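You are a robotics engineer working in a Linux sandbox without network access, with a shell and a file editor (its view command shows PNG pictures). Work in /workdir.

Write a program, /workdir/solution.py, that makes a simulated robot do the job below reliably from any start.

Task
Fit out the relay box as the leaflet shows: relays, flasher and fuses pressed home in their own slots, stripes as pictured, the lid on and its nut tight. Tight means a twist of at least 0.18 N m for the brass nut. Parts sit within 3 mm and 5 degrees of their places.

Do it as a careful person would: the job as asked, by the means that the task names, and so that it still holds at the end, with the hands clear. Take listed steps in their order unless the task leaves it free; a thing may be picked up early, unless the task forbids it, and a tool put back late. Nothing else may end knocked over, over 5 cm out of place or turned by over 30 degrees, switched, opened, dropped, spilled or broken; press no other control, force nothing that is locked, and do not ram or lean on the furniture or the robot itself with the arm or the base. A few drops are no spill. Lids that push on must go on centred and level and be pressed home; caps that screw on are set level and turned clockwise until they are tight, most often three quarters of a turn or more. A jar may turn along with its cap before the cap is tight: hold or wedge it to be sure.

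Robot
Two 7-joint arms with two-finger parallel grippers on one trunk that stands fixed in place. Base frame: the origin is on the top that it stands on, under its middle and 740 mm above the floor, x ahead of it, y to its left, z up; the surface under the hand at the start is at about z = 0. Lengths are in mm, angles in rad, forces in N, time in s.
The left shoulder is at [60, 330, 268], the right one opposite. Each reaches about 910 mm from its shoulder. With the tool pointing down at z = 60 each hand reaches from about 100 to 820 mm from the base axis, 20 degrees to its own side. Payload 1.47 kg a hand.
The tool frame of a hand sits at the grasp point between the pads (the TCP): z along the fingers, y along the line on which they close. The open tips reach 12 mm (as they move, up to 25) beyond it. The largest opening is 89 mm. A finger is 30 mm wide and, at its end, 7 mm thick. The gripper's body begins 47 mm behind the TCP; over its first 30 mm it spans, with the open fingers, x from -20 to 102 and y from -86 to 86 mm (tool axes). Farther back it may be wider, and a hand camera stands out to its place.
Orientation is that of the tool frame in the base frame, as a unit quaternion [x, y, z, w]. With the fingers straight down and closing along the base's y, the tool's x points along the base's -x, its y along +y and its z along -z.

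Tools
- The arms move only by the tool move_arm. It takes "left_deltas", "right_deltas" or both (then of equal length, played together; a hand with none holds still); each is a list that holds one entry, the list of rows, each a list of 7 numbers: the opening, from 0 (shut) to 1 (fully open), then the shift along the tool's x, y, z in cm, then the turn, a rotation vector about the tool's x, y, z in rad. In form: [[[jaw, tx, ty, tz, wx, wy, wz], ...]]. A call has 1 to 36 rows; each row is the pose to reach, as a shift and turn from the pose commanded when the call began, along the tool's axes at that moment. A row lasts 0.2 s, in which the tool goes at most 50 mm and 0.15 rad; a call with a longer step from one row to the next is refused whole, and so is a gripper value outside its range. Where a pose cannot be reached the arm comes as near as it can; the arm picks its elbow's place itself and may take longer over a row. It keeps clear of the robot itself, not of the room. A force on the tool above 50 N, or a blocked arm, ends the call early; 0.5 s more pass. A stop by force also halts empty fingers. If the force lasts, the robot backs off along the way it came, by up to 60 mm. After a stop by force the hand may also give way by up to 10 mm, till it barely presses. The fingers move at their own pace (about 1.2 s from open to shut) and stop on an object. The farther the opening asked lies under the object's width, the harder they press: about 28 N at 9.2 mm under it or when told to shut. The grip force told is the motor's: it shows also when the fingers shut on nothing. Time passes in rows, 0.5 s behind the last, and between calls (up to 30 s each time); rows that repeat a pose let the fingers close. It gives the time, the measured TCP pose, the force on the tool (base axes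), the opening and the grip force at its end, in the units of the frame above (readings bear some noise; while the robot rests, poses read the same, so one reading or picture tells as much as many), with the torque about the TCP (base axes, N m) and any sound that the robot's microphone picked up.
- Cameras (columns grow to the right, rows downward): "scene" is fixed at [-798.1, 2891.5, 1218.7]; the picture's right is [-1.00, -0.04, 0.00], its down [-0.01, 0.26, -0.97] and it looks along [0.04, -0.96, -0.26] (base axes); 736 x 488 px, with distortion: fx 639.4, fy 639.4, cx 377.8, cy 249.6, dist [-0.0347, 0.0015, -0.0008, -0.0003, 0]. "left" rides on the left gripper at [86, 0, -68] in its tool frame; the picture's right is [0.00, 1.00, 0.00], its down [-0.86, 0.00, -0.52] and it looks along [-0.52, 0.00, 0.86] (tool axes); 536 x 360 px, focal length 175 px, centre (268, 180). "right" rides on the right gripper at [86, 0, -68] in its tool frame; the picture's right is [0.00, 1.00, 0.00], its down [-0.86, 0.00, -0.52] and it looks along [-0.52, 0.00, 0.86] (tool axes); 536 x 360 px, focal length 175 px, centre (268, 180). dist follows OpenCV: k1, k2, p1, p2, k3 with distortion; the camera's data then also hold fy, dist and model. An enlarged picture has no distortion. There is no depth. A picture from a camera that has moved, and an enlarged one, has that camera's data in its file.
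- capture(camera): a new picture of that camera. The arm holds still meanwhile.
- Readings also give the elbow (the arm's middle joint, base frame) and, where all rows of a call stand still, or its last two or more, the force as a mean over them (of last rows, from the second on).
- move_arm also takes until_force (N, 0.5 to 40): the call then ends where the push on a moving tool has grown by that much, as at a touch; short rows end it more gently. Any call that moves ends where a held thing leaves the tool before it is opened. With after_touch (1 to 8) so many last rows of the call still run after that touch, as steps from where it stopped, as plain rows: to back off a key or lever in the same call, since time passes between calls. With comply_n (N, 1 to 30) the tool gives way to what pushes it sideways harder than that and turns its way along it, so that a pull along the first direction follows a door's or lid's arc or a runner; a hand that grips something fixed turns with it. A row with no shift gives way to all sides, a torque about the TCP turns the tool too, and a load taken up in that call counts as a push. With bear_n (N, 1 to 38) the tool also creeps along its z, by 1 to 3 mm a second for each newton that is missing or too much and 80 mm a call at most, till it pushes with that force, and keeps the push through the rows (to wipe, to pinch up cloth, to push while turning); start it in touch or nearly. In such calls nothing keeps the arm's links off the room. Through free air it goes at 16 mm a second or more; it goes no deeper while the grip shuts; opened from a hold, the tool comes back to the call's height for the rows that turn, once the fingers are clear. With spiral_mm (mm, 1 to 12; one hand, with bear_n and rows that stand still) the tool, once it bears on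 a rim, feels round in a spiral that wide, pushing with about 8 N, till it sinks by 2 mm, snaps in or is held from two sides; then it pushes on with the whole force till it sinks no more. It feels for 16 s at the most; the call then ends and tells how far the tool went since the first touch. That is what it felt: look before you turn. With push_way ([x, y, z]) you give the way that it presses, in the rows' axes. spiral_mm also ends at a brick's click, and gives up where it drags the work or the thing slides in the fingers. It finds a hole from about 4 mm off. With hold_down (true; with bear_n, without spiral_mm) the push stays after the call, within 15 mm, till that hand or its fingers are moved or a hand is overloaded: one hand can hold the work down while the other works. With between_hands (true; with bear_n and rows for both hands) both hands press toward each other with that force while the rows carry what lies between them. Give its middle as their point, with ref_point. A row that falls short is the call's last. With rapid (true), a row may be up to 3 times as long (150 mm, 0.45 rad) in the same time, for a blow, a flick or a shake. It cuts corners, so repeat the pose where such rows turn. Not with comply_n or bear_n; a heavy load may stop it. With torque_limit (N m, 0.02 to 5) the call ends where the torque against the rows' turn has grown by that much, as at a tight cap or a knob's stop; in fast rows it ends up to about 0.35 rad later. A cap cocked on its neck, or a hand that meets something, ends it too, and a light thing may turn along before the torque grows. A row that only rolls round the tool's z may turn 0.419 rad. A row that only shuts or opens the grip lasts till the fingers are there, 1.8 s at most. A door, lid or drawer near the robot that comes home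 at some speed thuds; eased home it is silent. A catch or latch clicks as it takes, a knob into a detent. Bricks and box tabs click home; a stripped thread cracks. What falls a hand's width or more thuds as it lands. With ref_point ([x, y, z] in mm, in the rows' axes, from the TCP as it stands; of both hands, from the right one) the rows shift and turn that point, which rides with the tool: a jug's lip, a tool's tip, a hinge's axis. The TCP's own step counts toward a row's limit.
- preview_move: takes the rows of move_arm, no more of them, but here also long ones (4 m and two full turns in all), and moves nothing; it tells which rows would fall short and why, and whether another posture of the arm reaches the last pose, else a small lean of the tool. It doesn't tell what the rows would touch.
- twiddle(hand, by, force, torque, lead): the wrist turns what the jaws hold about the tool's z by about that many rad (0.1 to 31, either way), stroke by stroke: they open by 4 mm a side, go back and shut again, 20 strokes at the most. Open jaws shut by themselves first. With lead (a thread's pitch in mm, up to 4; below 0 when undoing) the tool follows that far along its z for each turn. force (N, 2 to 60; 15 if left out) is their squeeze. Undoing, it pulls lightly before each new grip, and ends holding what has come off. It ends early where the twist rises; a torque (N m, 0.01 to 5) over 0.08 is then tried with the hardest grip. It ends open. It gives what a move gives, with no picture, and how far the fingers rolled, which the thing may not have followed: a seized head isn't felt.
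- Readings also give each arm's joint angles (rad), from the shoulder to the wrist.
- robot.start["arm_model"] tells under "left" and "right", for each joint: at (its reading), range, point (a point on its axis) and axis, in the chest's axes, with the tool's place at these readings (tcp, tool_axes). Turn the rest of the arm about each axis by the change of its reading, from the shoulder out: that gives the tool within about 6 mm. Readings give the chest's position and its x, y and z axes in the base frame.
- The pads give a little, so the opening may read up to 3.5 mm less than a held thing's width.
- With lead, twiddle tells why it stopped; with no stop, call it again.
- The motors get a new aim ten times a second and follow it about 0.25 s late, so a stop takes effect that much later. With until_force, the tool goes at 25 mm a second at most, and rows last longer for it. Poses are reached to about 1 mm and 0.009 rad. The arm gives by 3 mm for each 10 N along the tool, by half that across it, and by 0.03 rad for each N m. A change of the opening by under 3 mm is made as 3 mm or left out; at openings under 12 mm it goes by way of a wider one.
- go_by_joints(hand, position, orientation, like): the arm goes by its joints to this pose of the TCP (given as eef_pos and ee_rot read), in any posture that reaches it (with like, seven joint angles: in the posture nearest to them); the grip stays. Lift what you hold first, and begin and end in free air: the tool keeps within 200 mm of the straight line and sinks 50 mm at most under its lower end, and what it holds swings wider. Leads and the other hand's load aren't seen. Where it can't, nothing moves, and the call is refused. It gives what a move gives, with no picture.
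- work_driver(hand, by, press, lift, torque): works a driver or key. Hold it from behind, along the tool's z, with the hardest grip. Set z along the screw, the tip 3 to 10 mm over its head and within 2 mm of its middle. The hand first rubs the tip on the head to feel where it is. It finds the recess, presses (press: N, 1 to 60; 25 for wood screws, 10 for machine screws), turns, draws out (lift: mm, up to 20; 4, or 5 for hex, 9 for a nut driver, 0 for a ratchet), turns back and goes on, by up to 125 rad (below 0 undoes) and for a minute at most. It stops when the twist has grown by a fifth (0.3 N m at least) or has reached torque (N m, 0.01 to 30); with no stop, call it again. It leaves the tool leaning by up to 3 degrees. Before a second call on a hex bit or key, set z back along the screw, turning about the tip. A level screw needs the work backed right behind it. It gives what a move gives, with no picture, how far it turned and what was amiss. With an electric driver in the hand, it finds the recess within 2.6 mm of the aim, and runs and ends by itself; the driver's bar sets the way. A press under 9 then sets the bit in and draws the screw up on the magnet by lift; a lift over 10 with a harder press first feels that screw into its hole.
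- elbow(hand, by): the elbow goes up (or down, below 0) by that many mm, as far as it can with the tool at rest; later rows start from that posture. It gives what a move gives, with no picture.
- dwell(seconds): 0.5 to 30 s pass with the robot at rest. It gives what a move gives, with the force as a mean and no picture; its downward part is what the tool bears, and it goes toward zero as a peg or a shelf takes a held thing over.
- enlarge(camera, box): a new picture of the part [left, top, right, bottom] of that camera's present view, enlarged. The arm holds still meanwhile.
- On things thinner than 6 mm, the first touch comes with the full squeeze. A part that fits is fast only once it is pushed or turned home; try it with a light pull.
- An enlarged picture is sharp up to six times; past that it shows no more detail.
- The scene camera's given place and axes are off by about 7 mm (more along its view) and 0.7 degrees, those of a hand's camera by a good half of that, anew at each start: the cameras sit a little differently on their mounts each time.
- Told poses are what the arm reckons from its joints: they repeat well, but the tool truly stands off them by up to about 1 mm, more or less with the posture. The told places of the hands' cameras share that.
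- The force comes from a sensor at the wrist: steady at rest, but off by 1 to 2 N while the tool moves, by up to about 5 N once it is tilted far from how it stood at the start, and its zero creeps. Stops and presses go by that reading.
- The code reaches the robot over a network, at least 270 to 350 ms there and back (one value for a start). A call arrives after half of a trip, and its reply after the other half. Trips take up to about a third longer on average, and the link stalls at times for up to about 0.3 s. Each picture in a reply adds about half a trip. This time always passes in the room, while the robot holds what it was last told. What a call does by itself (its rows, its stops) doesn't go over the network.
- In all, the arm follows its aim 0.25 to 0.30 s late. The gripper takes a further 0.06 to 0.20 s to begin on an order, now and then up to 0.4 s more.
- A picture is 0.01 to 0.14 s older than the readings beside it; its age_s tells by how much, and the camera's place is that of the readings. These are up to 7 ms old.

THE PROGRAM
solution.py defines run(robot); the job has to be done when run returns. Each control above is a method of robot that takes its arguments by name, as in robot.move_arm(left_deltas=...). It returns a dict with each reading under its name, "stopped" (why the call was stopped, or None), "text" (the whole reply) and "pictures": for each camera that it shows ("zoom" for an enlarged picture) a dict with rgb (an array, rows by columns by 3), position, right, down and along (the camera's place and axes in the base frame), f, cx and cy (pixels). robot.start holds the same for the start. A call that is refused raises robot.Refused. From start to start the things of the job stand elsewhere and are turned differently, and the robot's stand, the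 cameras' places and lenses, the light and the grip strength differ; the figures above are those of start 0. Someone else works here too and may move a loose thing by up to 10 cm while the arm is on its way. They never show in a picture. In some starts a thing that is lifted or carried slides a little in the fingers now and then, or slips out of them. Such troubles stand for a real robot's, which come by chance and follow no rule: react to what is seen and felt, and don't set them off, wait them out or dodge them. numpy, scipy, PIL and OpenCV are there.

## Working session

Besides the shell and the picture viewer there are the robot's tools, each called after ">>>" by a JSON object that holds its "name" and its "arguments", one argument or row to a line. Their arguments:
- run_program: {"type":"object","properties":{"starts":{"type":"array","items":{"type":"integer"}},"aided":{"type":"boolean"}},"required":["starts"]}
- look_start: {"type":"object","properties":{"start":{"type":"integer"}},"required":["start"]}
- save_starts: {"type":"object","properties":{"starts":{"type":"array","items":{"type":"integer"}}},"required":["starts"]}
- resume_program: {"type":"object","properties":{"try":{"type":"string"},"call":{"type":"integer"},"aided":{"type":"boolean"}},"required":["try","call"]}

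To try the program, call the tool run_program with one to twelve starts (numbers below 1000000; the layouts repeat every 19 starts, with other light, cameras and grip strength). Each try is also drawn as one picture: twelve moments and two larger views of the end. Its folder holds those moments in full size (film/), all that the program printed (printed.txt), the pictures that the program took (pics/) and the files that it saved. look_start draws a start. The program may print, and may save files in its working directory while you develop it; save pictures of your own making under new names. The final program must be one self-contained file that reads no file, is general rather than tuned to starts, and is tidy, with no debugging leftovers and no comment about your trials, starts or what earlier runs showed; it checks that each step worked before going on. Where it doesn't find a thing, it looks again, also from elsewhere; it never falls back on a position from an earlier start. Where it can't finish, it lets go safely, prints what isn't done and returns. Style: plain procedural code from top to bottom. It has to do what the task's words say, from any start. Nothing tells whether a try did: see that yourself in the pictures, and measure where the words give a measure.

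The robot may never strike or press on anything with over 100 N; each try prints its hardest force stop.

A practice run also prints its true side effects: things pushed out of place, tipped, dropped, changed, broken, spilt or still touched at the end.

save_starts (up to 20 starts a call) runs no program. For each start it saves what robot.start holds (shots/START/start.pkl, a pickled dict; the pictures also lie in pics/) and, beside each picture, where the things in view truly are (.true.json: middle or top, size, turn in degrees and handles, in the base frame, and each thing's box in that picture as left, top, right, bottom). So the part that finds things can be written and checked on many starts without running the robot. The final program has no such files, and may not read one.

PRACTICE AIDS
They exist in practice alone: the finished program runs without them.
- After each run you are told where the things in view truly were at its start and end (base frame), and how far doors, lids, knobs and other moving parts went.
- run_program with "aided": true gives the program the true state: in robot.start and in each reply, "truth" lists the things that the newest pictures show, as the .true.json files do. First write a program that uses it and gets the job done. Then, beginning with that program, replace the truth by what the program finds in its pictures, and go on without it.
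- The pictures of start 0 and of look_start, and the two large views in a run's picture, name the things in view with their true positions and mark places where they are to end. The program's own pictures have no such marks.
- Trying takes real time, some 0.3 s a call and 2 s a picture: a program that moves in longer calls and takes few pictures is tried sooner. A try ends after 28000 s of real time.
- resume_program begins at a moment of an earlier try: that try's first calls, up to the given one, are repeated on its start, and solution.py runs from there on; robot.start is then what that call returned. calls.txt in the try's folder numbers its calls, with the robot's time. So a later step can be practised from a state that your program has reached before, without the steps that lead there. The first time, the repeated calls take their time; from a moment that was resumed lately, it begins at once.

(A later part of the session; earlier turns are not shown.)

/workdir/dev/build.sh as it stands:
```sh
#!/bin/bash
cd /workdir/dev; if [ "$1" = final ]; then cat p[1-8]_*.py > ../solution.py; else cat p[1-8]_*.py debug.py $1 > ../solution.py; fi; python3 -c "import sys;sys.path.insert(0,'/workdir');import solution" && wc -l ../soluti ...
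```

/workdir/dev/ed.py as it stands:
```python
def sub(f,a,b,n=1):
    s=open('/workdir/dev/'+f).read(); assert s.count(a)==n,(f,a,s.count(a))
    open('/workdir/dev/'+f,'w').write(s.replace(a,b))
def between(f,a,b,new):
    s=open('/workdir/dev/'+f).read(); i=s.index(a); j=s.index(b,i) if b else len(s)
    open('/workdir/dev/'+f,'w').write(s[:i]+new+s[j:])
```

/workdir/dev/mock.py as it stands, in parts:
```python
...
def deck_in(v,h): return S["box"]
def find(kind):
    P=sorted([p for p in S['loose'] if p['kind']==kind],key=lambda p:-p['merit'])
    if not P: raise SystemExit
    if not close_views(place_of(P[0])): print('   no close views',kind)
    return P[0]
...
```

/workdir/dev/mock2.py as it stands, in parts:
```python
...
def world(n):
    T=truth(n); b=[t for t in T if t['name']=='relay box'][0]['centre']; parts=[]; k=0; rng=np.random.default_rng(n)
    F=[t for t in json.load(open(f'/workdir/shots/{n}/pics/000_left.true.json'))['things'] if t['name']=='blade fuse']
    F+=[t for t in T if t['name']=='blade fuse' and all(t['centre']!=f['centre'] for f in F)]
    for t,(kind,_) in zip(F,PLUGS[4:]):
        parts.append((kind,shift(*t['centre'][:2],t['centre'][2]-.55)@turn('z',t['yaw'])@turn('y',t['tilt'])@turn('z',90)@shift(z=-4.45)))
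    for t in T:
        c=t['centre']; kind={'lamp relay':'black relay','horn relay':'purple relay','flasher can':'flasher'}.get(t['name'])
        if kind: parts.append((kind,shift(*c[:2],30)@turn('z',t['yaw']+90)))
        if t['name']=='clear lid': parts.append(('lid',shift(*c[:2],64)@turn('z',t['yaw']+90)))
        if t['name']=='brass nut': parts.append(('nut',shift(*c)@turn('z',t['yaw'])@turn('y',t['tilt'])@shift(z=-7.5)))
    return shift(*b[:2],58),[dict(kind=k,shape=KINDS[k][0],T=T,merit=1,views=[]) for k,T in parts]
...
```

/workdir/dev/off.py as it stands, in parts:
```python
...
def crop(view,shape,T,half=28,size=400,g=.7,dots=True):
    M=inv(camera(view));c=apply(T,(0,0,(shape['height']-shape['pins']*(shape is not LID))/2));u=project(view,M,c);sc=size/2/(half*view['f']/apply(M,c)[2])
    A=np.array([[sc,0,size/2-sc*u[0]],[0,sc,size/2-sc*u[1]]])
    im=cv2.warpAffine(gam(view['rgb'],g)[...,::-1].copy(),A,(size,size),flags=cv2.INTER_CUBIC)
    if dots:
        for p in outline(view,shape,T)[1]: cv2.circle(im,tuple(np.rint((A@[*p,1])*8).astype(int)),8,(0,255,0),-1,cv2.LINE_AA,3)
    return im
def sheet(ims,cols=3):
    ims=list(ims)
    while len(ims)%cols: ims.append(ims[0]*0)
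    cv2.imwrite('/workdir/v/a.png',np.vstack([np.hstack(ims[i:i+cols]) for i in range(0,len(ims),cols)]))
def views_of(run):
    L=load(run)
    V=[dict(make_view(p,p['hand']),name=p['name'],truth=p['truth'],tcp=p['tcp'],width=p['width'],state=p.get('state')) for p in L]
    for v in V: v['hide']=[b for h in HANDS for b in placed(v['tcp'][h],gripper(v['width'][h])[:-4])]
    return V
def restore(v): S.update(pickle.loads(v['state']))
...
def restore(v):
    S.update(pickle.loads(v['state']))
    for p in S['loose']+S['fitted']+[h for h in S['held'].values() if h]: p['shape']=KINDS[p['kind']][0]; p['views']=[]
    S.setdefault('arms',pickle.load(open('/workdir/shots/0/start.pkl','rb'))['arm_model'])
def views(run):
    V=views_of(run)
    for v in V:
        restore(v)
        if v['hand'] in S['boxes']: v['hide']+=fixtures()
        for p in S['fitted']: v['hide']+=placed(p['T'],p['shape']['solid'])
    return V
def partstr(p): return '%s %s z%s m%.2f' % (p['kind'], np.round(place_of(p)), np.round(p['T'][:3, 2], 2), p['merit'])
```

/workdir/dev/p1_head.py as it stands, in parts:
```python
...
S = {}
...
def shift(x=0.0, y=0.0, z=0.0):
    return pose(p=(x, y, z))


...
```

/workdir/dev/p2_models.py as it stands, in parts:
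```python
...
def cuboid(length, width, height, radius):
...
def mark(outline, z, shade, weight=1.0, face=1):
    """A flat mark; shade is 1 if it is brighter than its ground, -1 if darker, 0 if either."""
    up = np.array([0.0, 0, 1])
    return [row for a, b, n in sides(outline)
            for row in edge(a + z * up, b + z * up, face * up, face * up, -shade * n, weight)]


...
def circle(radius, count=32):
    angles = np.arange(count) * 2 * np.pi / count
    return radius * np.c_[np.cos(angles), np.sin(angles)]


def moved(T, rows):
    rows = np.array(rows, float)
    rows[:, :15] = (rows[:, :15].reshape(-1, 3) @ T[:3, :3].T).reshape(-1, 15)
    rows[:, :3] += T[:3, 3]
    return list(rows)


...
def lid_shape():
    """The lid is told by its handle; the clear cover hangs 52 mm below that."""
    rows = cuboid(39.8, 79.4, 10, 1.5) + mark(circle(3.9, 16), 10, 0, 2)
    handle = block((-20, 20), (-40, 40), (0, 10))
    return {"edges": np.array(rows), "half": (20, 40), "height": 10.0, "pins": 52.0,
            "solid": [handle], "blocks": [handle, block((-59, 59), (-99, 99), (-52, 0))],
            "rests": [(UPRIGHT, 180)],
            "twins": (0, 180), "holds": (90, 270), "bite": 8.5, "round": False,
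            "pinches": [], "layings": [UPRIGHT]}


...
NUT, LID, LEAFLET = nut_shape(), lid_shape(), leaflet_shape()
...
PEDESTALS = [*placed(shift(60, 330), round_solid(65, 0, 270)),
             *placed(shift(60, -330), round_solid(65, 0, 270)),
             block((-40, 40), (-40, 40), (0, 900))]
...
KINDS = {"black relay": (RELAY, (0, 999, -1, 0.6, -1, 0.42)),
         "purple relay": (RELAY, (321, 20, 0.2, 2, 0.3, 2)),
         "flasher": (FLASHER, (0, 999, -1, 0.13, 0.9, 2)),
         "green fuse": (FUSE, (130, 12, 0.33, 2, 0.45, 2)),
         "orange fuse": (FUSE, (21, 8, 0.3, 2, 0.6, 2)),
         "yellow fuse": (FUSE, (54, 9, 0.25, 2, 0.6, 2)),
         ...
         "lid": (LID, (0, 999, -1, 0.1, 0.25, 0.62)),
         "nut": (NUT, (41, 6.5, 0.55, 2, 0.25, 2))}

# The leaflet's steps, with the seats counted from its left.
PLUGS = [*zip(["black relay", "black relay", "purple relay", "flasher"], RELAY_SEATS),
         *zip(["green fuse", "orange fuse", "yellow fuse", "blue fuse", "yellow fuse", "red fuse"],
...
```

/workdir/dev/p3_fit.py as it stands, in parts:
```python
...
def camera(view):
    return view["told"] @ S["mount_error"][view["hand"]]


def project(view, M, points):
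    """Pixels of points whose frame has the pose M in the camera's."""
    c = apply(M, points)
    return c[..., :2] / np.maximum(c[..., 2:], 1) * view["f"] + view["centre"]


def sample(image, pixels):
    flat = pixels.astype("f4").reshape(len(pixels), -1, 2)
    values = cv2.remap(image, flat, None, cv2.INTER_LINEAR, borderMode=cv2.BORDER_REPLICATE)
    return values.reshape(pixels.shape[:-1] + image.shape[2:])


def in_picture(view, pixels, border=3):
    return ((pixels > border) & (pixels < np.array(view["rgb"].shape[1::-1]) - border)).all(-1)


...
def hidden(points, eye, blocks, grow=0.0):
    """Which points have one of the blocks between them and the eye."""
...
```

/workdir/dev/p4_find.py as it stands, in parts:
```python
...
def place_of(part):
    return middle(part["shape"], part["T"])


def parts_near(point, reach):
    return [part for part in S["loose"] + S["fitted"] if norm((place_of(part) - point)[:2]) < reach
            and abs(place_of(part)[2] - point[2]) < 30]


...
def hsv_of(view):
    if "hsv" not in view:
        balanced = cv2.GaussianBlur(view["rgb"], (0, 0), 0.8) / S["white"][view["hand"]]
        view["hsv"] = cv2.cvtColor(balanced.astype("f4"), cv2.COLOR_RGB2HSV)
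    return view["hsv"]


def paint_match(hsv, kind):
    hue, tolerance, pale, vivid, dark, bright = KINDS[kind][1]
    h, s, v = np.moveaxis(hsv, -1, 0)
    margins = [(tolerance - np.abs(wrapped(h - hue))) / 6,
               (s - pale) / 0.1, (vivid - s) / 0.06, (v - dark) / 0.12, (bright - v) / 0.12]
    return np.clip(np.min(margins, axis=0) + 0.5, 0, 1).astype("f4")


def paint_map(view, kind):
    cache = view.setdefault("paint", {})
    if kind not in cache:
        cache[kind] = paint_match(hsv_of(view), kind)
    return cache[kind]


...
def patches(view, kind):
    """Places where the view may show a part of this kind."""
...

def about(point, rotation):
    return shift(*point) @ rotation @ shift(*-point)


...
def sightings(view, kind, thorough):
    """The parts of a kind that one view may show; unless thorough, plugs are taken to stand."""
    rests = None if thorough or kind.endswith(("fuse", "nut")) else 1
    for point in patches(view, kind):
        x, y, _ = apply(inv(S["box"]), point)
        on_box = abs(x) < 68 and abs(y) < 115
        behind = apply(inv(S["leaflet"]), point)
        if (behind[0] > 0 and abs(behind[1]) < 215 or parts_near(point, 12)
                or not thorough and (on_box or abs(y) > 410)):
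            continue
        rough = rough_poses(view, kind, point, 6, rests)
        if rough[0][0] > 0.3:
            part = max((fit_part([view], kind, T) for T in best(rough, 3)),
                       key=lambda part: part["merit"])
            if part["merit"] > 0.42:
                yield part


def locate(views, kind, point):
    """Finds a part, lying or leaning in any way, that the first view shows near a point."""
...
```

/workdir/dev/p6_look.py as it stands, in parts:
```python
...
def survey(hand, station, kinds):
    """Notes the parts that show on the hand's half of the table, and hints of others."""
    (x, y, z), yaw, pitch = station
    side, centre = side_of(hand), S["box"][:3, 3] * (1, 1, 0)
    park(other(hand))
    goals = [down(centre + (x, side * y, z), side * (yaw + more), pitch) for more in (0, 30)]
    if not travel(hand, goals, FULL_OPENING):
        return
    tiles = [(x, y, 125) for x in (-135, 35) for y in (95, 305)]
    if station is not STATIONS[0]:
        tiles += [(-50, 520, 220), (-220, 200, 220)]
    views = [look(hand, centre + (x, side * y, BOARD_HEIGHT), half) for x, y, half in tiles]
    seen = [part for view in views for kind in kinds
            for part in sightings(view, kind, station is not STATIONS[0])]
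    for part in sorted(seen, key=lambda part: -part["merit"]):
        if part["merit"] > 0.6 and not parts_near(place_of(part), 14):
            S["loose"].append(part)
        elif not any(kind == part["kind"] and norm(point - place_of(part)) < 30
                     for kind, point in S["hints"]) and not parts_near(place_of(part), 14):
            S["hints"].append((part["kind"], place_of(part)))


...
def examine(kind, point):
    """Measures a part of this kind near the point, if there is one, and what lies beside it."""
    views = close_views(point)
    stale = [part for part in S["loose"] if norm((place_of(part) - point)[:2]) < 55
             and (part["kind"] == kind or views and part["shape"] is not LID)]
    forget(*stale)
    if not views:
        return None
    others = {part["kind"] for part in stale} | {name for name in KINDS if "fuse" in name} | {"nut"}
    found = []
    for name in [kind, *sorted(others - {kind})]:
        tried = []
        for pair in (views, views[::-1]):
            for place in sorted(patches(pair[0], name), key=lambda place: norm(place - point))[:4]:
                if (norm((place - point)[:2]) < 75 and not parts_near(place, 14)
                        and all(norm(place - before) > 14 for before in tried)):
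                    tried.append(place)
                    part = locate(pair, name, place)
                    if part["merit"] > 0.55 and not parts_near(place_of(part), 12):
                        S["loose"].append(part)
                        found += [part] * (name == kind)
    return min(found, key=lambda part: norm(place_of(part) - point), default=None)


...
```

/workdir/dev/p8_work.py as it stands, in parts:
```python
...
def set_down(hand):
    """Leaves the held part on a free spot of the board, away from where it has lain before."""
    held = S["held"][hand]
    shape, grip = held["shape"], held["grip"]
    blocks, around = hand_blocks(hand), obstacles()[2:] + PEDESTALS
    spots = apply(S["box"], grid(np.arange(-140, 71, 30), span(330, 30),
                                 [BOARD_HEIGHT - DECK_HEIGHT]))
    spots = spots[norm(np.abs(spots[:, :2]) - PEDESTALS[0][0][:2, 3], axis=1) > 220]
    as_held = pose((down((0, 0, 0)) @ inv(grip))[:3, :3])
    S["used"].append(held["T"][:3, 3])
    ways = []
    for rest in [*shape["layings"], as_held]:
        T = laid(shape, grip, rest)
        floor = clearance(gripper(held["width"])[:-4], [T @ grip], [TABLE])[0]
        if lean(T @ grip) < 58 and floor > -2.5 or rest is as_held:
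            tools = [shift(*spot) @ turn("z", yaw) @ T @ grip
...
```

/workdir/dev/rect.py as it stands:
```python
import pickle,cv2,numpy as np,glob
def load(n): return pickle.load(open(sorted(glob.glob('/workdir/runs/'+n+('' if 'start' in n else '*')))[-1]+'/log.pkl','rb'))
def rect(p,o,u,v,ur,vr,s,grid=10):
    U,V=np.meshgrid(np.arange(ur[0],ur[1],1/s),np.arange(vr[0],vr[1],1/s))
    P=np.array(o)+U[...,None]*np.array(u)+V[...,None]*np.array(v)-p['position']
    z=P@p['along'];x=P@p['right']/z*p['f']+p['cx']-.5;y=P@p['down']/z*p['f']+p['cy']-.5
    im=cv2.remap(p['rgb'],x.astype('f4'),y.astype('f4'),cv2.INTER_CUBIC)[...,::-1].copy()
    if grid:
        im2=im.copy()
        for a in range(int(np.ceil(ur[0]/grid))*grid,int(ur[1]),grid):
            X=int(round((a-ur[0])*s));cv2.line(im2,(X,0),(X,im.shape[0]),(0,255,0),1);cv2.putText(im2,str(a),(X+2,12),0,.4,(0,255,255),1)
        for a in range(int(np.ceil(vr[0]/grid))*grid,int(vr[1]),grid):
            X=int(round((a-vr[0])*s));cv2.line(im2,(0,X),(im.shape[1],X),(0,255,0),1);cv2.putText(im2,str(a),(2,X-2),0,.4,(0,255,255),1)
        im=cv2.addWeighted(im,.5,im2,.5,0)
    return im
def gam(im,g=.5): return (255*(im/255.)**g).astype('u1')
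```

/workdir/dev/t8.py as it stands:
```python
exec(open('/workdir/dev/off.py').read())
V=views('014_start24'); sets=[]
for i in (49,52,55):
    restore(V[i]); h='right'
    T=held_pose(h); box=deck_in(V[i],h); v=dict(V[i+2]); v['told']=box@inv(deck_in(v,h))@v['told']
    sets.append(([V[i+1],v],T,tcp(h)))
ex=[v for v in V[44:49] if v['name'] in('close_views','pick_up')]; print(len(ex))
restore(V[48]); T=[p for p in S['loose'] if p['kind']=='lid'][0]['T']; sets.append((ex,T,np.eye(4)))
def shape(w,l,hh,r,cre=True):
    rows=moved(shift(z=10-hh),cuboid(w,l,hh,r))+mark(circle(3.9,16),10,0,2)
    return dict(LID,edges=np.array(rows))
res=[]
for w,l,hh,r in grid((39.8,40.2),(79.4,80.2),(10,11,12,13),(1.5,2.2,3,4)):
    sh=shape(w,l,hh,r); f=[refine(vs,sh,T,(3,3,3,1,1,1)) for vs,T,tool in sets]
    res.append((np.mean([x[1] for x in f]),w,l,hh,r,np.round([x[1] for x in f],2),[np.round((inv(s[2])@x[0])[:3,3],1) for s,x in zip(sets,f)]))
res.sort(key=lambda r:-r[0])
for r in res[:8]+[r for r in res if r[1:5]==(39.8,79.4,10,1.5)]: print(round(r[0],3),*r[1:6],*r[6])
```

```bash
cd /workdir && sed -i 's/grid((39.8,40.2),(79.4,80.2),(10,11,12,13),(1.5,2.2,3,4))/grid((40,),(79.4,80),(13,14,15,16,17,18),(1.5,2,2.5,3))/' dev/t8.py && python3 dev/t8.py
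```

```text
3
0.67 40.0 79.4 14.0 2.5 [0.59 0.69 0.71 0.69] [ 0.7 -0.1 27.2] [ 0.   0.4 28.8] [-0.4  0.4 28.7] [ 306.9 -262.7   64.1]
0.635 40.0 79.4 13.0 2.5 [0.55 0.51 0.77 0.71] [ 0.9 -0.2 27.1] [ 0.7  0.3 28.3] [-0.3  0.4 29.1] [ 306.9 -262.7   64. ]
0.634 40.0 79.4 14.0 2.0 [0.58 0.64 0.68 0.64] [ 0.7 -0.1 27.2] [-0.1  0.3 28.8] [-0.5  0.3 28.7] [ 306.9 -262.7   64. ]
0.627 40.0 79.4 13.0 2.0 [0.57 0.48 0.79 0.67] [ 0.8 -0.2 27.2] [ 0.6  0.1 28.4] [-0.4  0.4 29.1] [ 306.9 -262.7   63.9]
0.623 40.0 79.4 13.0 3.0 [0.56 0.5  0.74 0.7 ] [ 1.3  0.1 26.6] [ 1.1  0.4 27.9] [-0.   0.6 29.2] [ 306.9 -262.7   64.1]
0.622 40.0 80.0 14.0 2.5 [0.57 0.63 0.68 0.61] [ 0.7 -0.1 27.2] [-0.   0.3 28.8] [-0.6  0.4 28.8] [ 306.7 -262.5   63.5]
0.619 40.0 79.4 15.0 3.0 [0.57 0.58 0.66 0.66] [ 1.2 -0.  26.9] [ 0.8  0.4 28.6] [-0.6  0.4 28.8] [ 306.9 -262.7   64.4]
0.616 40.0 79.4 13.0 1.5 [0.46 0.62 0.74 0.64] [ 0.5 -0.3 26.9] [ 0.2  0.1 28.9] [-0.5  0.3 29. ] [ 306.9 -262.7   63.7]
```

```bash
cd /workdir && python3 - <<'EOF'
exec(open('dev/ed.py').read())
sub('p2_models.py','''    rows = cuboid(39.8, 79.4, 10, 1.5) + mark(circle(3.9, 16), 10, 0, 2)
''','''    rows = moved(shift(z=-4), cuboid(40, 79.4, 14, 2.5)) + mark(circle(3.9, 16), 10, 0, 2)
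''')
EOF
cat > dev/t9.py <<'EOF'
exec(open('/workdir/dev/off.py').read())
ims=[]
for run in sys.argv[1:]:
    V=views_of(run)
    n=0
    for v in V:
        if not v['state']: continue
        restore(v)
        if len(S['white'])<2 or v['name'] not in('survey','close_views','pick_up'): continue
        for t in v['truth'] or []:
            if t['name']=='brass nut' and t['centre'][2]<60:
                c=np.array(t['centre']); u=project(v,inv(camera(v)),c+np.c_[circle(8,12),np.full(12,7)])
                if in_picture(v,u).all() and not hidden(c[None],camera(v)[:3,3],v['hide']).any() and n<9:
                    hsv=np.median(sample(hsv_of(v),u),axis=0); pm=sample(paint_map(v,'nut'),u).mean(); n+=1
                    im=crop(v,NUT,shift(*c)@shift(z=-7.5),25,150,1,False); cv2.putText(im,'%.0f %.2f %.2f'%tuple(hsv),(2,12),0,.45,(0,255,255),1);cv2.putText(im,'%.2f %s'%(pm,v['name'][:4]),(2,145),0,.45,(0,255,255),1); ims.append(im)
sheet(ims,9)
EOF
python3 dev/t9.py 014_start24 010_start0 010_start1 010_start9 010_start13
```

```text
(no output)
```

View /workdir/v/a.png

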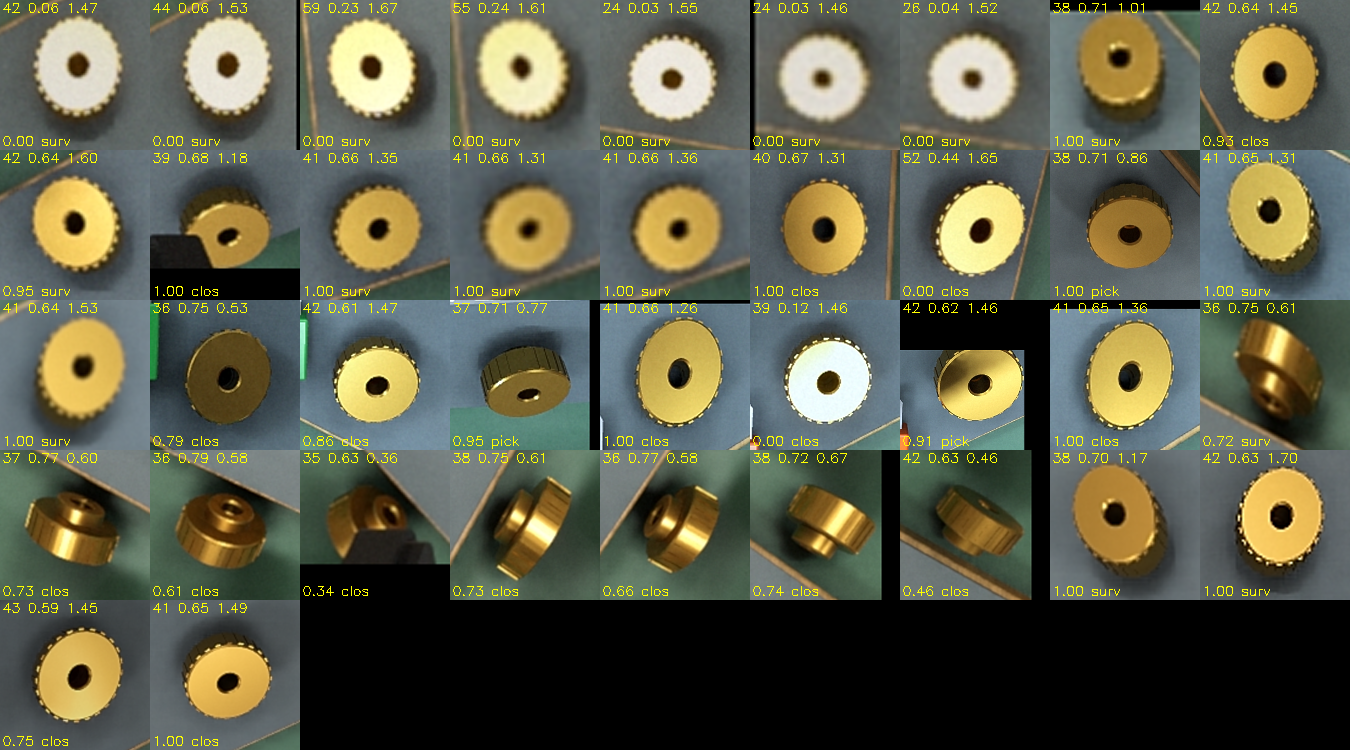

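```bash
cd /workdir && python3 - <<'EOF'
exec(open('dev/ed.py').read())
sub('p4_find.py','''def paint_match(hsv, kind):
    hue, tolerance, pale, vivid, dark, bright = KINDS[kind][1]
''','''def paint_match(hsv, paint):
    hue, tolerance, pale, vivid, dark, bright = paint
''')
sub('p4_find.py','''        cache[kind] = paint_match(hsv_of(view), kind)
''','''        glare = paint_match(hsv_of(view), GLARE) * (0.55 if kind == "nut" else 0)
        cache[kind] = np.maximum(paint_match(hsv_of(view), KINDS[kind][1]), glare)
''')
sub('p2_models.py','''         "nut": (NUT, (41, 6.5, 0.55, 2, 0.25, 2))}
''','''         "nut": (NUT, (41, 6.5, 0.55, 2, 0.25, 2))}
# How brass looks where it mirrors the light.
GLARE = (0, 999, -1, 0.47, 1.33, 9)
''')
sub('p4_find.py','''        if (behind[0] > 0 and abs(behind[1]) < 215 or parts_near(point, 12)
                or not thorough and (on_box or abs(y) > 410)):
''','''        if (behind[0] > 0 and abs(behind[1]) < 215
                or not thorough and (on_box or abs(y) > 410 or parts_near(point, 12))):
''')
EOF
cat > dev/t2.py <<'EOF'
exec(open('/workdir/dev/off.py').read())
for run in sys.argv[2:]:
    V=[v for v in views(run) if v['name']=='survey'][:8]; print(run)
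    for v in V:
        restore(v); S['loose']=[]; t=time.time()
        for k in (KINDS if sys.argv[1]=='all' else sys.argv[1].split(',')):
            for p in sightings(v,k,False):
                near=min(v['truth'],key=lambda q:norm(q['centre'][:2]-place_of(p)[:2])); print('  ',partstr(p),near['name'],round(norm(near['centre'][:2]-place_of(p)[:2])),'%.1fs'%(time.time()-t))
EOF
python3 dev/t2.py nut 014_start24 010_start0 010_start1 010_start9 010_start13
```

```text
014_start24
   nut [189. 115.  23.] z[-0.03 -0.99  0.16] m0.61 blade fuse 4 1.1s
   nut [199. 115.  24.] z[ 1.    0.03 -0.  ] m0.43 blade fuse 12 1.5s
   nut [189. 119.  23.] z[-0.01  0.98 -0.21] m0.63 blade fuse 8 0.4s
   nut [196. 119.  21.] z[-0.03 -0.98  0.18] m0.64 blade fuse 11 0.6s
   nut [ 152. -124.   19.] z[ 0.36 -0.11  0.93] m0.70 brass nut 3 0.6s
   nut [ 152. -124.   20.] z[ 0.34 -0.12  0.93] m0.70 brass nut 3 0.8s
   nut [ 152. -124.   21.] z[ 0.33 -0.2   0.92] m0.62 brass nut 2 0.4s
   nut [ 152. -124.   20.] z[ 0.29 -0.22  0.93] m0.66 brass nut 3 0.6s
010_start0
   nut [233. 102.  38.] z[-0.01 -1.    0.1 ] m0.53 blade fuse 4 0.4s
   nut [244. 102.  41.] z[ 0.   -0.99  0.15] m0.51 blade fuse 8 0.8s
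   nut [239.  99.  42.] z[-0.08  1.   -0.  ] m0.48 blade fuse 3 0.6s
   nut [243. 102.  42.] z[-0.05 -1.    0.  ] m0.58 blade fuse 6 1.0s
   nut [242. 102.  39.] z[ 0.19 -0.98  0.05] m0.51 blade fuse 6 0.6s
   nut [245. 177.  42.] z[-0.03 -1.   -0.  ] m0.43 blade fuse 58 1.3s
   nut [257. 245.  39.] z[-0.9   0.01  0.44] m0.44 blade fuse 54 0.4s
   nut [363. 164.  39.] z[-0.41 -0.15  0.9 ] m0.44 flasher can 1 1.1s
   nut [  61. -274.    8.] z[-0.06  1.   -0.08] m0.56 brass nut 154 0.4s
   nut [ 110. -298.   10.] z[-0.68 -0.45  0.58] m0.47 brass nut 99 0.5s
   nut [ 199. -339.   20.] z[0.54 0.44 0.72] m0.75 brass nut 2 0.9s
   nut [ 199. -339.   19.] z[0.43 0.42 0.8 ] m0.72 brass nut 2 1.2s
   nut [ 111. -313.    9.] z[ 0.79  0.26 -0.56] m0.48 brass nut 93 0.3s
   nut [ 200. -338.   20.] z[0.35 0.15 0.93] m0.66 brass nut 1 0.8s
   nut [ 202. -337.   20.] z[ 0. -0.  1.] m0.72 brass nut 2 1.1s
010_start1
   nut [206. -62.  20.] z[0.19 0.22 0.96] m0.65 brass nut 2 0.4s
   nut [207. -62.  20.] z[0. 0. 1.] m0.81 brass nut 1 0.7s
   nut [245. 181.  42.] z[-0.05 -1.   -0.  ] m0.54 blade fuse 66 1.2s
   nut [  62. -274.   12.] z[-0.04  1.   -0.  ] m0.68 clear lid 231 0.3s
   nut [209. -62.  20.] z[ 0. -0.  1.] m0.75 brass nut 1 0.6s
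   nut [209. -62.  20.] z[ 0. -0.  1.] m0.75 brass nut 1 1.0s
   nut [ 100. -294.    9.] z[ 0.64  0.59 -0.49] m0.63 clear lid 193 1.2s
010_start9
   nut [113.  24.  12.] z[-1.   -0.01  0.  ] m0.65 brass nut 1 0.4s
   nut [113.  24.  12.] z[-1.   -0.02  0.  ] m0.65 brass nut 1 0.7s
   nut [314. 214.  39.] z[-0.43 -0.11  0.9 ] m0.52 flasher can 3 4.0s
   nut [314. 214.  39.] z[-0.43 -0.    0.9 ] m0.54 flasher can 2 1.9s
   nut [314. 214.  38.] z[-0.41  0.11  0.9 ] m0.52 flasher can 2 0.8s
   nut [108.  34.  12.] z[ 0.81  0.59 -0.  ] m0.62 brass nut 12 0.3s
   nut [105.  17.   8.] z[-0.04  0.9   0.43] m0.60 brass nut 10 0.5s
010_start13
   nut [215. -99.  20.] z[0.22 0.31 0.93] m0.62 brass nut 1 0.4s
   nut [215. -99.  20.] z[ 0. -0.  1.] m0.84 brass nut 1 0.7s
   nut [262. -51.  24.] z[0.99 0.15 0.  ] m0.44 blade fuse 13 0.9s
   nut [104. 289.   9.] z[-0.66  0.57  0.49] m0.44 blade fuse 167 0.6s
   nut [364. 162.  38.] z[-0.41  0.19  0.9 ] m0.54 flasher can 2 2.9s
   nut [  71. -276.    7.] z[ 0.09  0.97 -0.21] m0.58 brass nut 229 0.3s
   nut [215. -98.  20.] z[ 0. -0.  1.] m0.86 brass nut 1 0.6s
   nut [  99. -294.    9.] z[ 0.61  0.58 -0.55] m0.65 brass nut 228 0.8s
   nut [215. -98.  20.] z[-0.  0.  1.] m0.87 brass nut 1 1.1s
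   nut [263. -52.  20.] z[-0.99 -0.07  0.12] m0.62 blade fuse 14 1.4s
   nut [ 116. -312.   10.] z[-0.76 -0.25  0.59] m0.42 brass nut 236 0.3s
```

```bash
cd /workdir && python3 - <<'EOF'
exec(open('dev/ed.py').read())
sub('p4_find.py','''        if (behind[0] > 0 and abs(behind[1]) < 215
''','''        if (behind[0] > 0 and abs(behind[1]) < 215 or off_pedestals(point) < 80
''')
sub('p4_find.py','''def about(point''','''def off_pedestals(points):
    """How far points are from the axis of the nearer arm."""
    return norm(np.abs(points[..., :2]) - PEDESTALS[0][0][:2, 3], axis=-1)


def about(point''')
sub('p8_work.py','spots[norm(np.abs(spots[:, :2]) - PEDESTALS[0][0][:2, 3], axis=1) > 220]','spots[off_pedestals(spots) > 220]')
between('p6_look.py','''    others = {part["kind"] for part in stale}''','def find(kind)','''    likely = {part["kind"] for part in stale} | {"nut"} | {name for name in KINDS if "fuse" in name}
    fits = []
    for name in [kind] + [name for name in KINDS if name in likely - {kind}]:
        tried = [place_of(part) for part in fits if part["merit"] > 0.8]
        for pair in (views, views[::-1]):
            for place in sorted(patches(pair[0], name), key=lambda place: norm(place - point))[:4]:
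                if (norm((place - point)[:2]) < 75 and not parts_near(place, 14)
                        and all(norm(place - before) > 14 for before in tried)):
                    tried.append(place)
                    fits.append(locate(pair, name, place))
    found = []
    for part in sorted(fits, key=lambda part: -part["merit"]):
        if part["merit"] > 0.55 and not parts_near(place_of(part), 12):
            S["loose"].append(part)
            found += [part] * (part["kind"] == kind)
    return min(found, key=lambda part: norm(place_of(part) - point), default=None)


''')
sub('p6_look.py','''        elif not any(kind == part["kind"] and norm(point - place_of(part)) < 30
                     for kind, point in S["hints"]) and not parts_near(place_of(part), 14):
            S["hints"].append((part["kind"], place_of(part)))
''','''        elif all(kind != part["kind"] or norm(point - place_of(part)) > 30 for kind, point in
                 S["hints"] + [(each["kind"], place_of(each)) for each in S["loose"] + S["fitted"]]):
            S["hints"].append((part["kind"], place_of(part)))
''')
EOF
sed -n '/^def survey/,/^def close_views/p' dev/p6_look.py; python3 dev/mock.py 3 5 6 2>&1 | tail -8; dev/build.sh
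```

```text
def survey(hand, station, kinds):
    """Notes the parts that show on the hand's half of the table, and hints of others."""
    (x, y, z), yaw, pitch = station
    side, centre = side_of(hand), S["box"][:3, 3] * (1, 1, 0)
    park(other(hand))
    goals = [down(centre + (x, side * y, z), side * (yaw + more), pitch) for more in (0, 30)]
    if not travel(hand, goals, FULL_OPENING):
        return
    tiles = [(x, y, 125) for x in (-135, 35) for y in (95, 305)]
    if station is not STATIONS[0]:
        tiles += [(-50, 520, 220), (-220, 200, 220)]
    views = [look(hand, centre + (x, side * y, BOARD_HEIGHT), half) for x, y, half in tiles]
    seen = [part for view in views for kind in kinds
            for part in sightings(view, kind, station is not STATIONS[0])]
    for part in sorted(seen, key=lambda part: -part["merit"]):
        if part["merit"] > 0.6 and not parts_near(place_of(part), 14):
            S["loose"].append(part)
        elif all(kind != part["kind"] or norm(point - place_of(part)) > 30 for kind, point in
                 S["hints"] + [(each["kind"], place_of(each)) for each in S["loose"] + S["fitted"]]):
            S["hints"].append((part["kind"], place_of(part)))


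def close_views(point):
The relay box is fitted out.
3 calls 436 rows 1771 cpu 12
   laid [206. -29.  28.] lean0 cam120 [ 0.87  0.5  -0.  ]
   laid [196. -34.  28.] lean0 cam150 [-0.87  0.5   0.  ]
   laid [437. 301.  28.] lean0 cam-150 [ 0.87  0.5  -0.  ]
   laid [205. -39.  28.] lean0 cam-30 [-0.87  0.5   0.  ]
The relay box is fitted out.
4 calls 433 rows 1745 cpu 10
1759 ../solution.py
```

>>> {"name": "run_program", "arguments": {
  "starts": [21,22,24,25,26,27,28,29,30,31,34,36],
  "aided": true
}}

```text
start 21: the program ran to its end; ended at 1877 s after 800 calls; force stops 0; side effects: none; picture: runs/015_start21/film.png
truly, at the start (base frame, mm): clear lid middle [265.0, -237.0, 43.0], turned 161.0 degrees; blade fuse middle [420.0, 309.0, 17.0], turned -56.0 degrees; blade fuse middle [237.0, 380.0, 35.0], turned -90.0 degrees; blade fuse middle [310.0, 373.0, 17.0], turned -63.0 degrees; blade fuse middle [400.0, 416.0, 17.0], turned 96.0 degrees; blade fuse middle [414.0, 351.0, 17.0], turned -34.0 degrees; blade fuse middle [313.0, 274.0, 17.0], turned 135.0 degrees; lamp relay middle [362.0, 375.0, 38.0], turned -90.0 degrees; lamp relay middle [362.0, 207.0, 38.0], turned 0.0 degrees; horn relay middle [362.0, 319.0, 38.0], turned -180.0 degrees; flasher can middle [362.0, 263.0, 41.0], turned -90.0 degrees; wiring leaflet middle [573.0, -7.0, 133.0], turned -92.0 degrees; ignition coil box middle [302.0, 525.0, 28.0], turned -84.0 degrees; relay box middle [347.0, 50.0, 69.0], turned -90.0 degrees; wiring board middle [312.0, 50.0, 15.0], turned -90.0 degrees; brake cylinder middle [202.0, 520.0, 23.0], turned -102.0 degrees
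truly, at the end (base frame, mm): clear lid middle [349.0, 51.0, 80.0], turned 90.0 degrees; blade fuse middle [326.0, 123.0, 63.0], turned 90.0 degrees; blade fuse middle [326.0, 94.0, 63.0], turned -90.0 degrees; blade fuse middle [326.0, 7.0, 63.0], turned 90.0 degrees; blade fuse middle [326.0, 36.0, 63.0], turned 90.0 degrees; blade fuse middle [326.0, 65.0, 63.0], turned 90.0 degrees; blade fuse middle [326.0, -22.0, 63.0], turned 90.0 degrees; lamp relay middle [377.0, 119.0, 66.0], turned -90.0 degrees; lamp relay middle [377.0, 73.0, 66.0], turned -90.0 degrees; horn relay middle [377.0, 27.0, 66.0], turned -90.0 degrees; flasher can middle [377.0, -19.0, 69.0], turned -90.0 degrees; brass nut middle [348.0, 50.0, 119.0], turned -135.0 degrees; ignition coil box middle [302.0, 525.0, 28.0], turned -84.0 degrees; red tape gun middle [315.0, -425.0, 29.0], turned 0.0 degrees; brake cylinder middle [202.0, 520.0, 23.0], turned -102.0 degrees
yellow fuse: the fingers missed the yellow fuse
The relay box is fitted out.

start 22: the simulator could not run this start; take another

start 24: the program did not end by itself; ended at 113 s after 52 calls; force stops 0; side effects: none; picture: runs/015_start24/film.png
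truly, at the start (base frame, mm): clear lid middle [307.0, -263.0, 43.0], turned -90.0 degrees; blade fuse middle [406.0, 350.0, 10.0], turned 0.0 degrees; blade fuse middle [355.0, 351.0, 17.0], turned -53.0 degrees; blade fuse middle [239.0, 223.0, 17.0], turned -117.0 degrees; blade fuse middle [269.0, 312.0, 17.0], turned 50.0 degrees; blade fuse middle [188.0, 111.0, 17.0], turned -58.0 degrees; blade fuse middle [193.0, 64.0, 17.0], turned 133.0 degrees; lamp relay middle [312.0, 325.0, 38.0], turned -90.0 degrees; lamp relay middle [312.0, 157.0, 38.0], turned 0.0 degrees; horn relay middle [312.0, 269.0, 38.0], turned -180.0 degrees; flasher can middle [312.0, 213.0, 41.0], turned -90.0 degrees; brass nut middle [154.0, -126.0, 20.0], turned -117.0 degrees; wiring leaflet middle [525.0, -39.0, 133.0], turned -91.0 degrees; relay box middle [297.0, 0.0, 69.0], turned -90.0 degrees; wiring board middle [262.0, 0.0, 15.0], turned -90.0 degrees; ignition coil box middle [252.0, 475.0, 28.0], turned -84.0 degrees
truly, at the end (base frame, mm): clear lid middle [307.0, -263.0, 43.0], turned -90.0 degrees; blade fuse middle [406.0, 350.0, 10.0], turned 0.0 degrees; blade fuse middle [355.0, 351.0, 17.0], turned -53.0 degrees; blade fuse middle [239.0, 223.0, 17.0], turned -117.0 degrees; blade fuse middle [269.0, 312.0, 17.0], turned 50.0 degrees; blade fuse middle [188.0, 111.0, 17.0], turned -58.0 degrees; blade fuse middle [193.0, 64.0, 17.0], turned 133.0 degrees; lamp relay middle [312.0, 325.0, 38.0], turned -90.0 degrees; lamp relay middle [312.0, 157.0, 38.0], turned 0.0 degrees; horn relay middle [312.0, 269.0, 38.0], turned -180.0 degrees; flasher can middle [312.0, 213.0, 41.0], turned -90.0 degrees; brass nut middle [154.0, -126.0, 20.0], turned -117.0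 degrees; ignition coil box middle [252.0, 475.0, 28.0], turned -84.0 degrees; brake cylinder middle [152.0, 470.0, 23.0], turned -102.0 degrees; wiring leaflet middle [525.0, -39.0, 133.0], turned -91.0 degrees; relay box middle [297.0, 0.0, 69.0], turned -90.0 degrees

start 25: the simulator could not run this start; take another

start 26: the program ran to its end; ended at 2036 s after 835 calls; force stops 0; side effects: none; picture: runs/015_start26/film.png
truly, at the start (base frame, mm): clear lid middle [295.0, -243.0, 43.0], turned -174.0 degrees; blade fuse middle [364.0, 424.0, 17.0], turned 89.0 degrees; blade fuse middle [440.0, 404.0, 17.0], turned 6.0 degrees; blade fuse middle [413.0, 321.0, 17.0], turned -59.0 degrees; blade fuse middle [284.0, 344.0, 17.0], turned -78.0 degrees; blade fuse middle [315.0, 388.0, 17.0], turned 5.0 degrees; blade fuse middle [284.0, 408.0, 17.0], turned 46.0 degrees; lamp relay middle [362.0, 375.0, 38.0], turned -90.0 degrees; lamp relay middle [362.0, 207.0, 38.0], turned 0.0 degrees; horn relay middle [362.0, 319.0, 38.0], turned -180.0 degrees; flasher can middle [362.0, 263.0, 41.0], turned -90.0 degrees; brass nut middle [211.0, -93.0, 20.0], turned -82.0 degrees; relay box middle [347.0, 50.0, 69.0], turned -90.0 degrees; wiring leaflet middle [567.0, 88.0, 133.0], turned -92.0 degrees; wiring board middle [312.0, 50.0, 15.0], turned -90.0 degrees; ignition coil box middle [302.0, 525.0, 28.0], turned -84.0 degrees
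truly, at the end (base frame, mm): clear lid middle [349.0, 52.0, 80.0], turned -90.0 degrees; blade fuse middle [326.0, 124.0, 63.0], turned 90.0 degrees; blade fuse middle [326.0, 95.0, 63.0], turned 90.0 degrees; blade fuse middle [326.0, 8.0, 63.0], turned 90.0 degrees; blade fuse middle [326.0, 37.0, 63.0], turned 90.0 degrees; blade fuse middle [326.0, 66.0, 63.0], turned 90.0 degrees; blade fuse middle [326.0, -21.0, 63.0], turned 90.0 degrees; lamp relay middle [377.0, 120.0, 66.0], turned -90.0 degrees; lamp relay middle [377.0, 74.0, 66.0], turned -90.0 degrees; horn relay middle [377.0, 28.0, 66.0], turned -90.0 degrees; flasher can middle [377.0, -18.0, 69.0], turned -90.0 degrees; brass nut middle [348.0, 51.0, 119.0], turned -95.0 degrees; ignition coil box middle [302.0, 525.0, 28.0], turned -84.0 degrees; red tape gun middle [315.0, -425.0, 29.0], turned 0.0 degrees; brake cylinder middle [202.0, 520.0, 23.0], turned -102.0 degrees
The relay box is fitted out.

start 27: the program ran to its end; ended at 2650 s after 1119 calls; force stops 1, the hardest at 50 N; side effects: none; picture: runs/015_start27/film.png
truly, at the start (base frame, mm): clear lid middle [357.0, -195.0, 43.0], turned -86.0 degrees; blade fuse middle [431.0, 356.0, 17.0], turned -62.0 degrees; blade fuse middle [338.0, 418.0, 17.0], turned 85.0 degrees; blade fuse middle [243.0, -38.0, 17.0], turned 80.0 degrees; blade fuse middle [421.0, 306.0, 17.0], turned 76.0 degrees; blade fuse middle [310.0, 282.0, 17.0], turned 36.0 degrees; blade fuse middle [419.0, 401.0, 17.0], turned 2.0 degrees; lamp relay middle [362.0, 375.0, 38.0], turned -90.0 degrees; lamp relay middle [362.0, 207.0, 38.0], turned 0.0 degrees; horn relay middle [362.0, 319.0, 38.0], turned -180.0 degrees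; flasher can middle [362.0, 263.0, 41.0], turned -90.0 degrees; brass nut middle [188.0, -129.0, 20.0], turned 38.0 degrees; wiring leaflet middle [576.0, 84.0, 133.0], turned -89.0 degrees; relay box middle [347.0, 50.0, 69.0], turned -90.0 degrees; wiring board middle [312.0, 50.0, 15.0], turned -90.0 degrees; cordless polisher middle [900.0, -51.0, 294.0], turned -180.0 degrees
truly, at the end (base frame, mm): clear lid middle [349.0, 52.0, 80.0], turned -90.0 degrees; blade fuse middle [326.0, 123.0, 63.0], turned 90.0 degrees; blade fuse middle [326.0, 94.0, 63.0], turned 90.0 degrees; blade fuse middle [326.0, 7.0, 63.0], turned 90.0 degrees; blade fuse middle [326.0, 36.0, 63.0], turned -90.0 degrees; blade fuse middle [326.0, 65.0, 63.0], turned -90.0 degrees; blade fuse middle [326.0, -22.0, 63.0], turned -90.0 degrees; lamp relay middle [377.0, 120.0, 66.0], turned -89.0 degrees; lamp relay middle [376.0, 74.0, 66.0], turned -90.0 degrees; horn relay middle [377.0, 28.0, 66.0], turned -90.0 degrees; flasher can middle [377.0, -18.0, 69.0], turned -90.0 degrees; brass nut middle [348.0, 51.0, 118.0], turned 23.0 degrees; ignition coil box middle [302.0, 525.0, 28.0], turned -84.0 degrees; red tape gun middle [315.0, -425.0, 29.0], turned 0.0 degrees; brake cylinder middle [202.0, 520.0, 23.0], turned -102.0 degrees
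orange fuse: the orange fuse is held too badly to be fitted
orange fuse: the orange fuse is held too badly to be fitted
orange fuse: the right hand missed the orange fuse
yellow fuse: the yellow fuse is held too badly to be fitted
red fuse: the right hand missed the red fuse
The relay box is fitted out.

start 28: the simulator could not run this start; take another

start 29: the simulator could not run this start; take another

start 30: the simulator could not run this start; take another

start 31: the program ran to its end; ended at 1869 s after 812 calls; force stops 0; side effects: none; picture: runs/015_start31/film.png
truly, at the start (base frame, mm): clear lid middle [298.0, -309.0, 43.0], turned -176.0 degrees; blade fuse middle [463.0, 254.0, 10.0], turned -11.0 degrees; blade fuse middle [302.0, 233.0, 17.0], turned 37.0 degrees; blade fuse middle [298.0, 347.0, 17.0], turned -90.0 degrees; blade fuse middle [428.0, 313.0, 17.0], turned -97.0 degrees; blade fuse middle [287.0, 309.0, 17.0], turned -103.0 degrees; blade fuse middle [246.0, 37.0, 17.0], turned -109.0 degrees; lamp relay middle [362.0, 325.0, 38.0], turned -90.0 degrees; lamp relay middle [362.0, 157.0, 38.0], turned 0.0 degrees; horn relay middle [362.0, 269.0, 38.0], turned -180.0 degrees; flasher can middle [362.0, 213.0, 41.0], turned -90.0 degrees; brass nut middle [158.0, -147.0, 8.0], turned -90.0 degrees; relay box middle [347.0, 0.0, 69.0], turned -90.0 degrees; wiring leaflet middle [581.0, -31.0, 133.0], turned -90.0 degrees; wiring board middle [312.0, 0.0, 15.0], turned -90.0 degrees
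truly, at the end (base frame, mm): clear lid middle [349.0, 1.0, 80.0], turned -90.0 degrees; blade fuse middle [327.0, 73.0, 63.0], turned -90.0 degrees; blade fuse middle [327.0, 44.0, 63.0], turned -90.0 degrees; blade fuse middle [326.0, -43.0, 63.0], turned -90.0 degrees; blade fuse middle [327.0, -14.0, 63.0], turned 90.0 degrees; blade fuse middle [327.0, 15.0, 63.0], turned -90.0 degrees; blade fuse middle [327.0, -72.0, 63.0], turned 90.0 degrees; lamp relay middle [377.0, 70.0, 66.0], turned -90.0 degrees; lamp relay middle [377.0, 24.0, 66.0], turned -90.0 degrees; horn relay middle [377.0, -22.0, 66.0], turned -90.0 degrees; flasher can middle [377.0, -68.0, 69.0], turned -90.0 degrees; brass nut middle [348.0, 1.0, 119.0], turned -159.0 degrees; red tape gun middle [315.0, -475.0, 29.0], turned 0.0 degrees; ignition coil box middle [302.0, 475.0, 28.0], turned -84.0 degrees; brake cylinder middle [202.0, 470.0, 23.0], turned -102.0 degrees
The relay box is fitted out.

start 34: the program ran to its end; ended at 3074 s after 1925 calls; force stops 0; side effects: none; picture: runs/015_start34/film.png
truly, at the start (base frame, mm): clear lid middle [393.0, -252.0, 43.0], turned 96.0 degrees; blade fuse middle [313.0, 239.0, 17.0], turned 45.0 degrees; blade fuse middle [320.0, 335.0, 17.0], turned -52.0 degrees; blade fuse middle [282.0, 289.0, 17.0], turned 146.0 degrees; blade fuse middle [458.0, 341.0, 11.0], turned 0.0 degrees; blade fuse middle [406.0, 314.0, 17.0], turned 156.0 degrees; blade fuse middle [274.0, 372.0, 17.0], turned 85.0 degrees; lamp relay middle [362.0, 325.0, 38.0], turned -90.0 degrees; lamp relay middle [362.0, 157.0, 38.0], turned 0.0 degrees; horn relay middle [362.0, 269.0, 38.0], turned -180.0 degrees; flasher can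 middle [362.0, 213.0, 41.0], turned -90.0 degrees; brass nut middle [231.0, -36.0, 20.0], turned -172.0 degrees; wiring leaflet middle [584.0, -56.0, 133.0], turned -91.0 degrees; relay box middle [347.0, 0.0, 69.0], turned -90.0 degrees; disc sander plug middle [800.0, 142.0, 200.0], turned 180.0 degrees; wiring board middle [312.0, 0.0, 15.0], turned -90.0 degrees
truly, at the end (base frame, mm): clear lid middle [349.0, 1.0, 80.0], turned 90.0 degrees; blade fuse middle [326.0, 73.0, 63.0], turned 90.0 degrees; blade fuse middle [326.0, 44.0, 63.0], turned -90.0 degrees; blade fuse middle [326.0, 15.0, 63.0], turned 90.0 degrees; blade fuse middle [326.0, -14.0, 63.0], turned 90.0 degrees; blade fuse middle [326.0, -43.0, 63.0], turned 90.0 degrees; blade fuse middle [326.0, -72.0, 63.0], turned 90.0 degrees; lamp relay middle [377.0, 69.0, 66.0], turned -90.0 degrees; lamp relay middle [377.0, 23.0, 66.0], turned -90.0 degrees; horn relay middle [377.0, -23.0, 66.0], turned -90.0 degrees; flasher can middle [377.0, -69.0, 69.0], turned -90.0 degrees; brass nut middle [348.0, 0.0, 119.0], turned 168.0 degrees; ignition coil box middle [302.0, 475.0, 28.0], turned -84.0 degrees; red tape gun middle [315.0, -475.0, 29.0], turned 0.0 degrees; brake cylinder middle [202.0, 470.0, 23.0], turned -102.0 degrees
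blue fuse: the fingers missed the blue fuse
blue fuse: the fingers missed the blue fuse
blue fuse: the left hand cannot reach the seat
blue fuse: the left hand cannot reach the seat
yellow fuse: the left hand cannot reach the seat
nut: the nut slipped out of the fingers
nut: the nut slipped out of the fingers
nut: the left hand did not get where it was sent
nut: the nut slipped out of the fingers
The relay box is fitted out.

start 36: the simulator could not run this start; take another
```

```bash
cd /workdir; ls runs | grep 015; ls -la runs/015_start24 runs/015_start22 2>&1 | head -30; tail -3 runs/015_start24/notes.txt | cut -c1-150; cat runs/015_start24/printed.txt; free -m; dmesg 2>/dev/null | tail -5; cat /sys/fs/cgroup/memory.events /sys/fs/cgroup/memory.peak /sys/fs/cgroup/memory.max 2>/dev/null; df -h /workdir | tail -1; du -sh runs
```

```text
015_start21
015_start22
015_start24
015_start25
015_start26
015_start27
015_start28
015_start29
015_start30
015_start31
015_start34
015_start36
runs/015_start22:
total 184
drwxr-xr-x  4 agent agent  4096 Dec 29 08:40 .
drwxr-xr-x 47 agent agent  4096 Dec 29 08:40 ..
drwxr-xr-x  2 agent agent 32768 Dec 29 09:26 .link
-rw-r--r--  1 agent agent 43752 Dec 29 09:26 notes.txt
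drwxr-xr-x  2 agent agent 12288 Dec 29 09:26 pics
-rw-r--r--  1 agent agent     0 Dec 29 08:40 printed.txt
-rw-r--r--  1 agent agent 79610 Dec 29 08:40 solution.py

runs/015_start24:
total 1692
drwxr-xr-x  4 agent agent    4096 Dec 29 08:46 .
drwxr-xr-x 47 agent agent    4096 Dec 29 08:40 ..
-rw-r--r--  1 agent agent    1015 Jan  1  1970 calls.txt
drwxr-xr-x  2 agent agent    4096 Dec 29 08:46 film
-rw-r--r--  1 agent agent 1623889 Jan  1  1970 film.png
-rw-r--r--  1 agent agent    3109 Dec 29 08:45 notes.txt
drwxr-xr-x  2 agent agent    4096 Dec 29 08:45 pics
-rw-r--r--  1 agent agent       0 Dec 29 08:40 printed.txt
-rw-r--r--  1 agent agent   79610 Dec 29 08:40 solution.py
[110 #50] pic 16 r survey
[110 #51] pic 17 r survey
[110 #52] pic 18 r survey
               total        used        free      shared  buff/cache   available
Mem:            3984         354        3490          13         365        3630
Swap:              0           0           0
/dev/vda        252G  3.8G   78G   5% /
2.1G	runs
```

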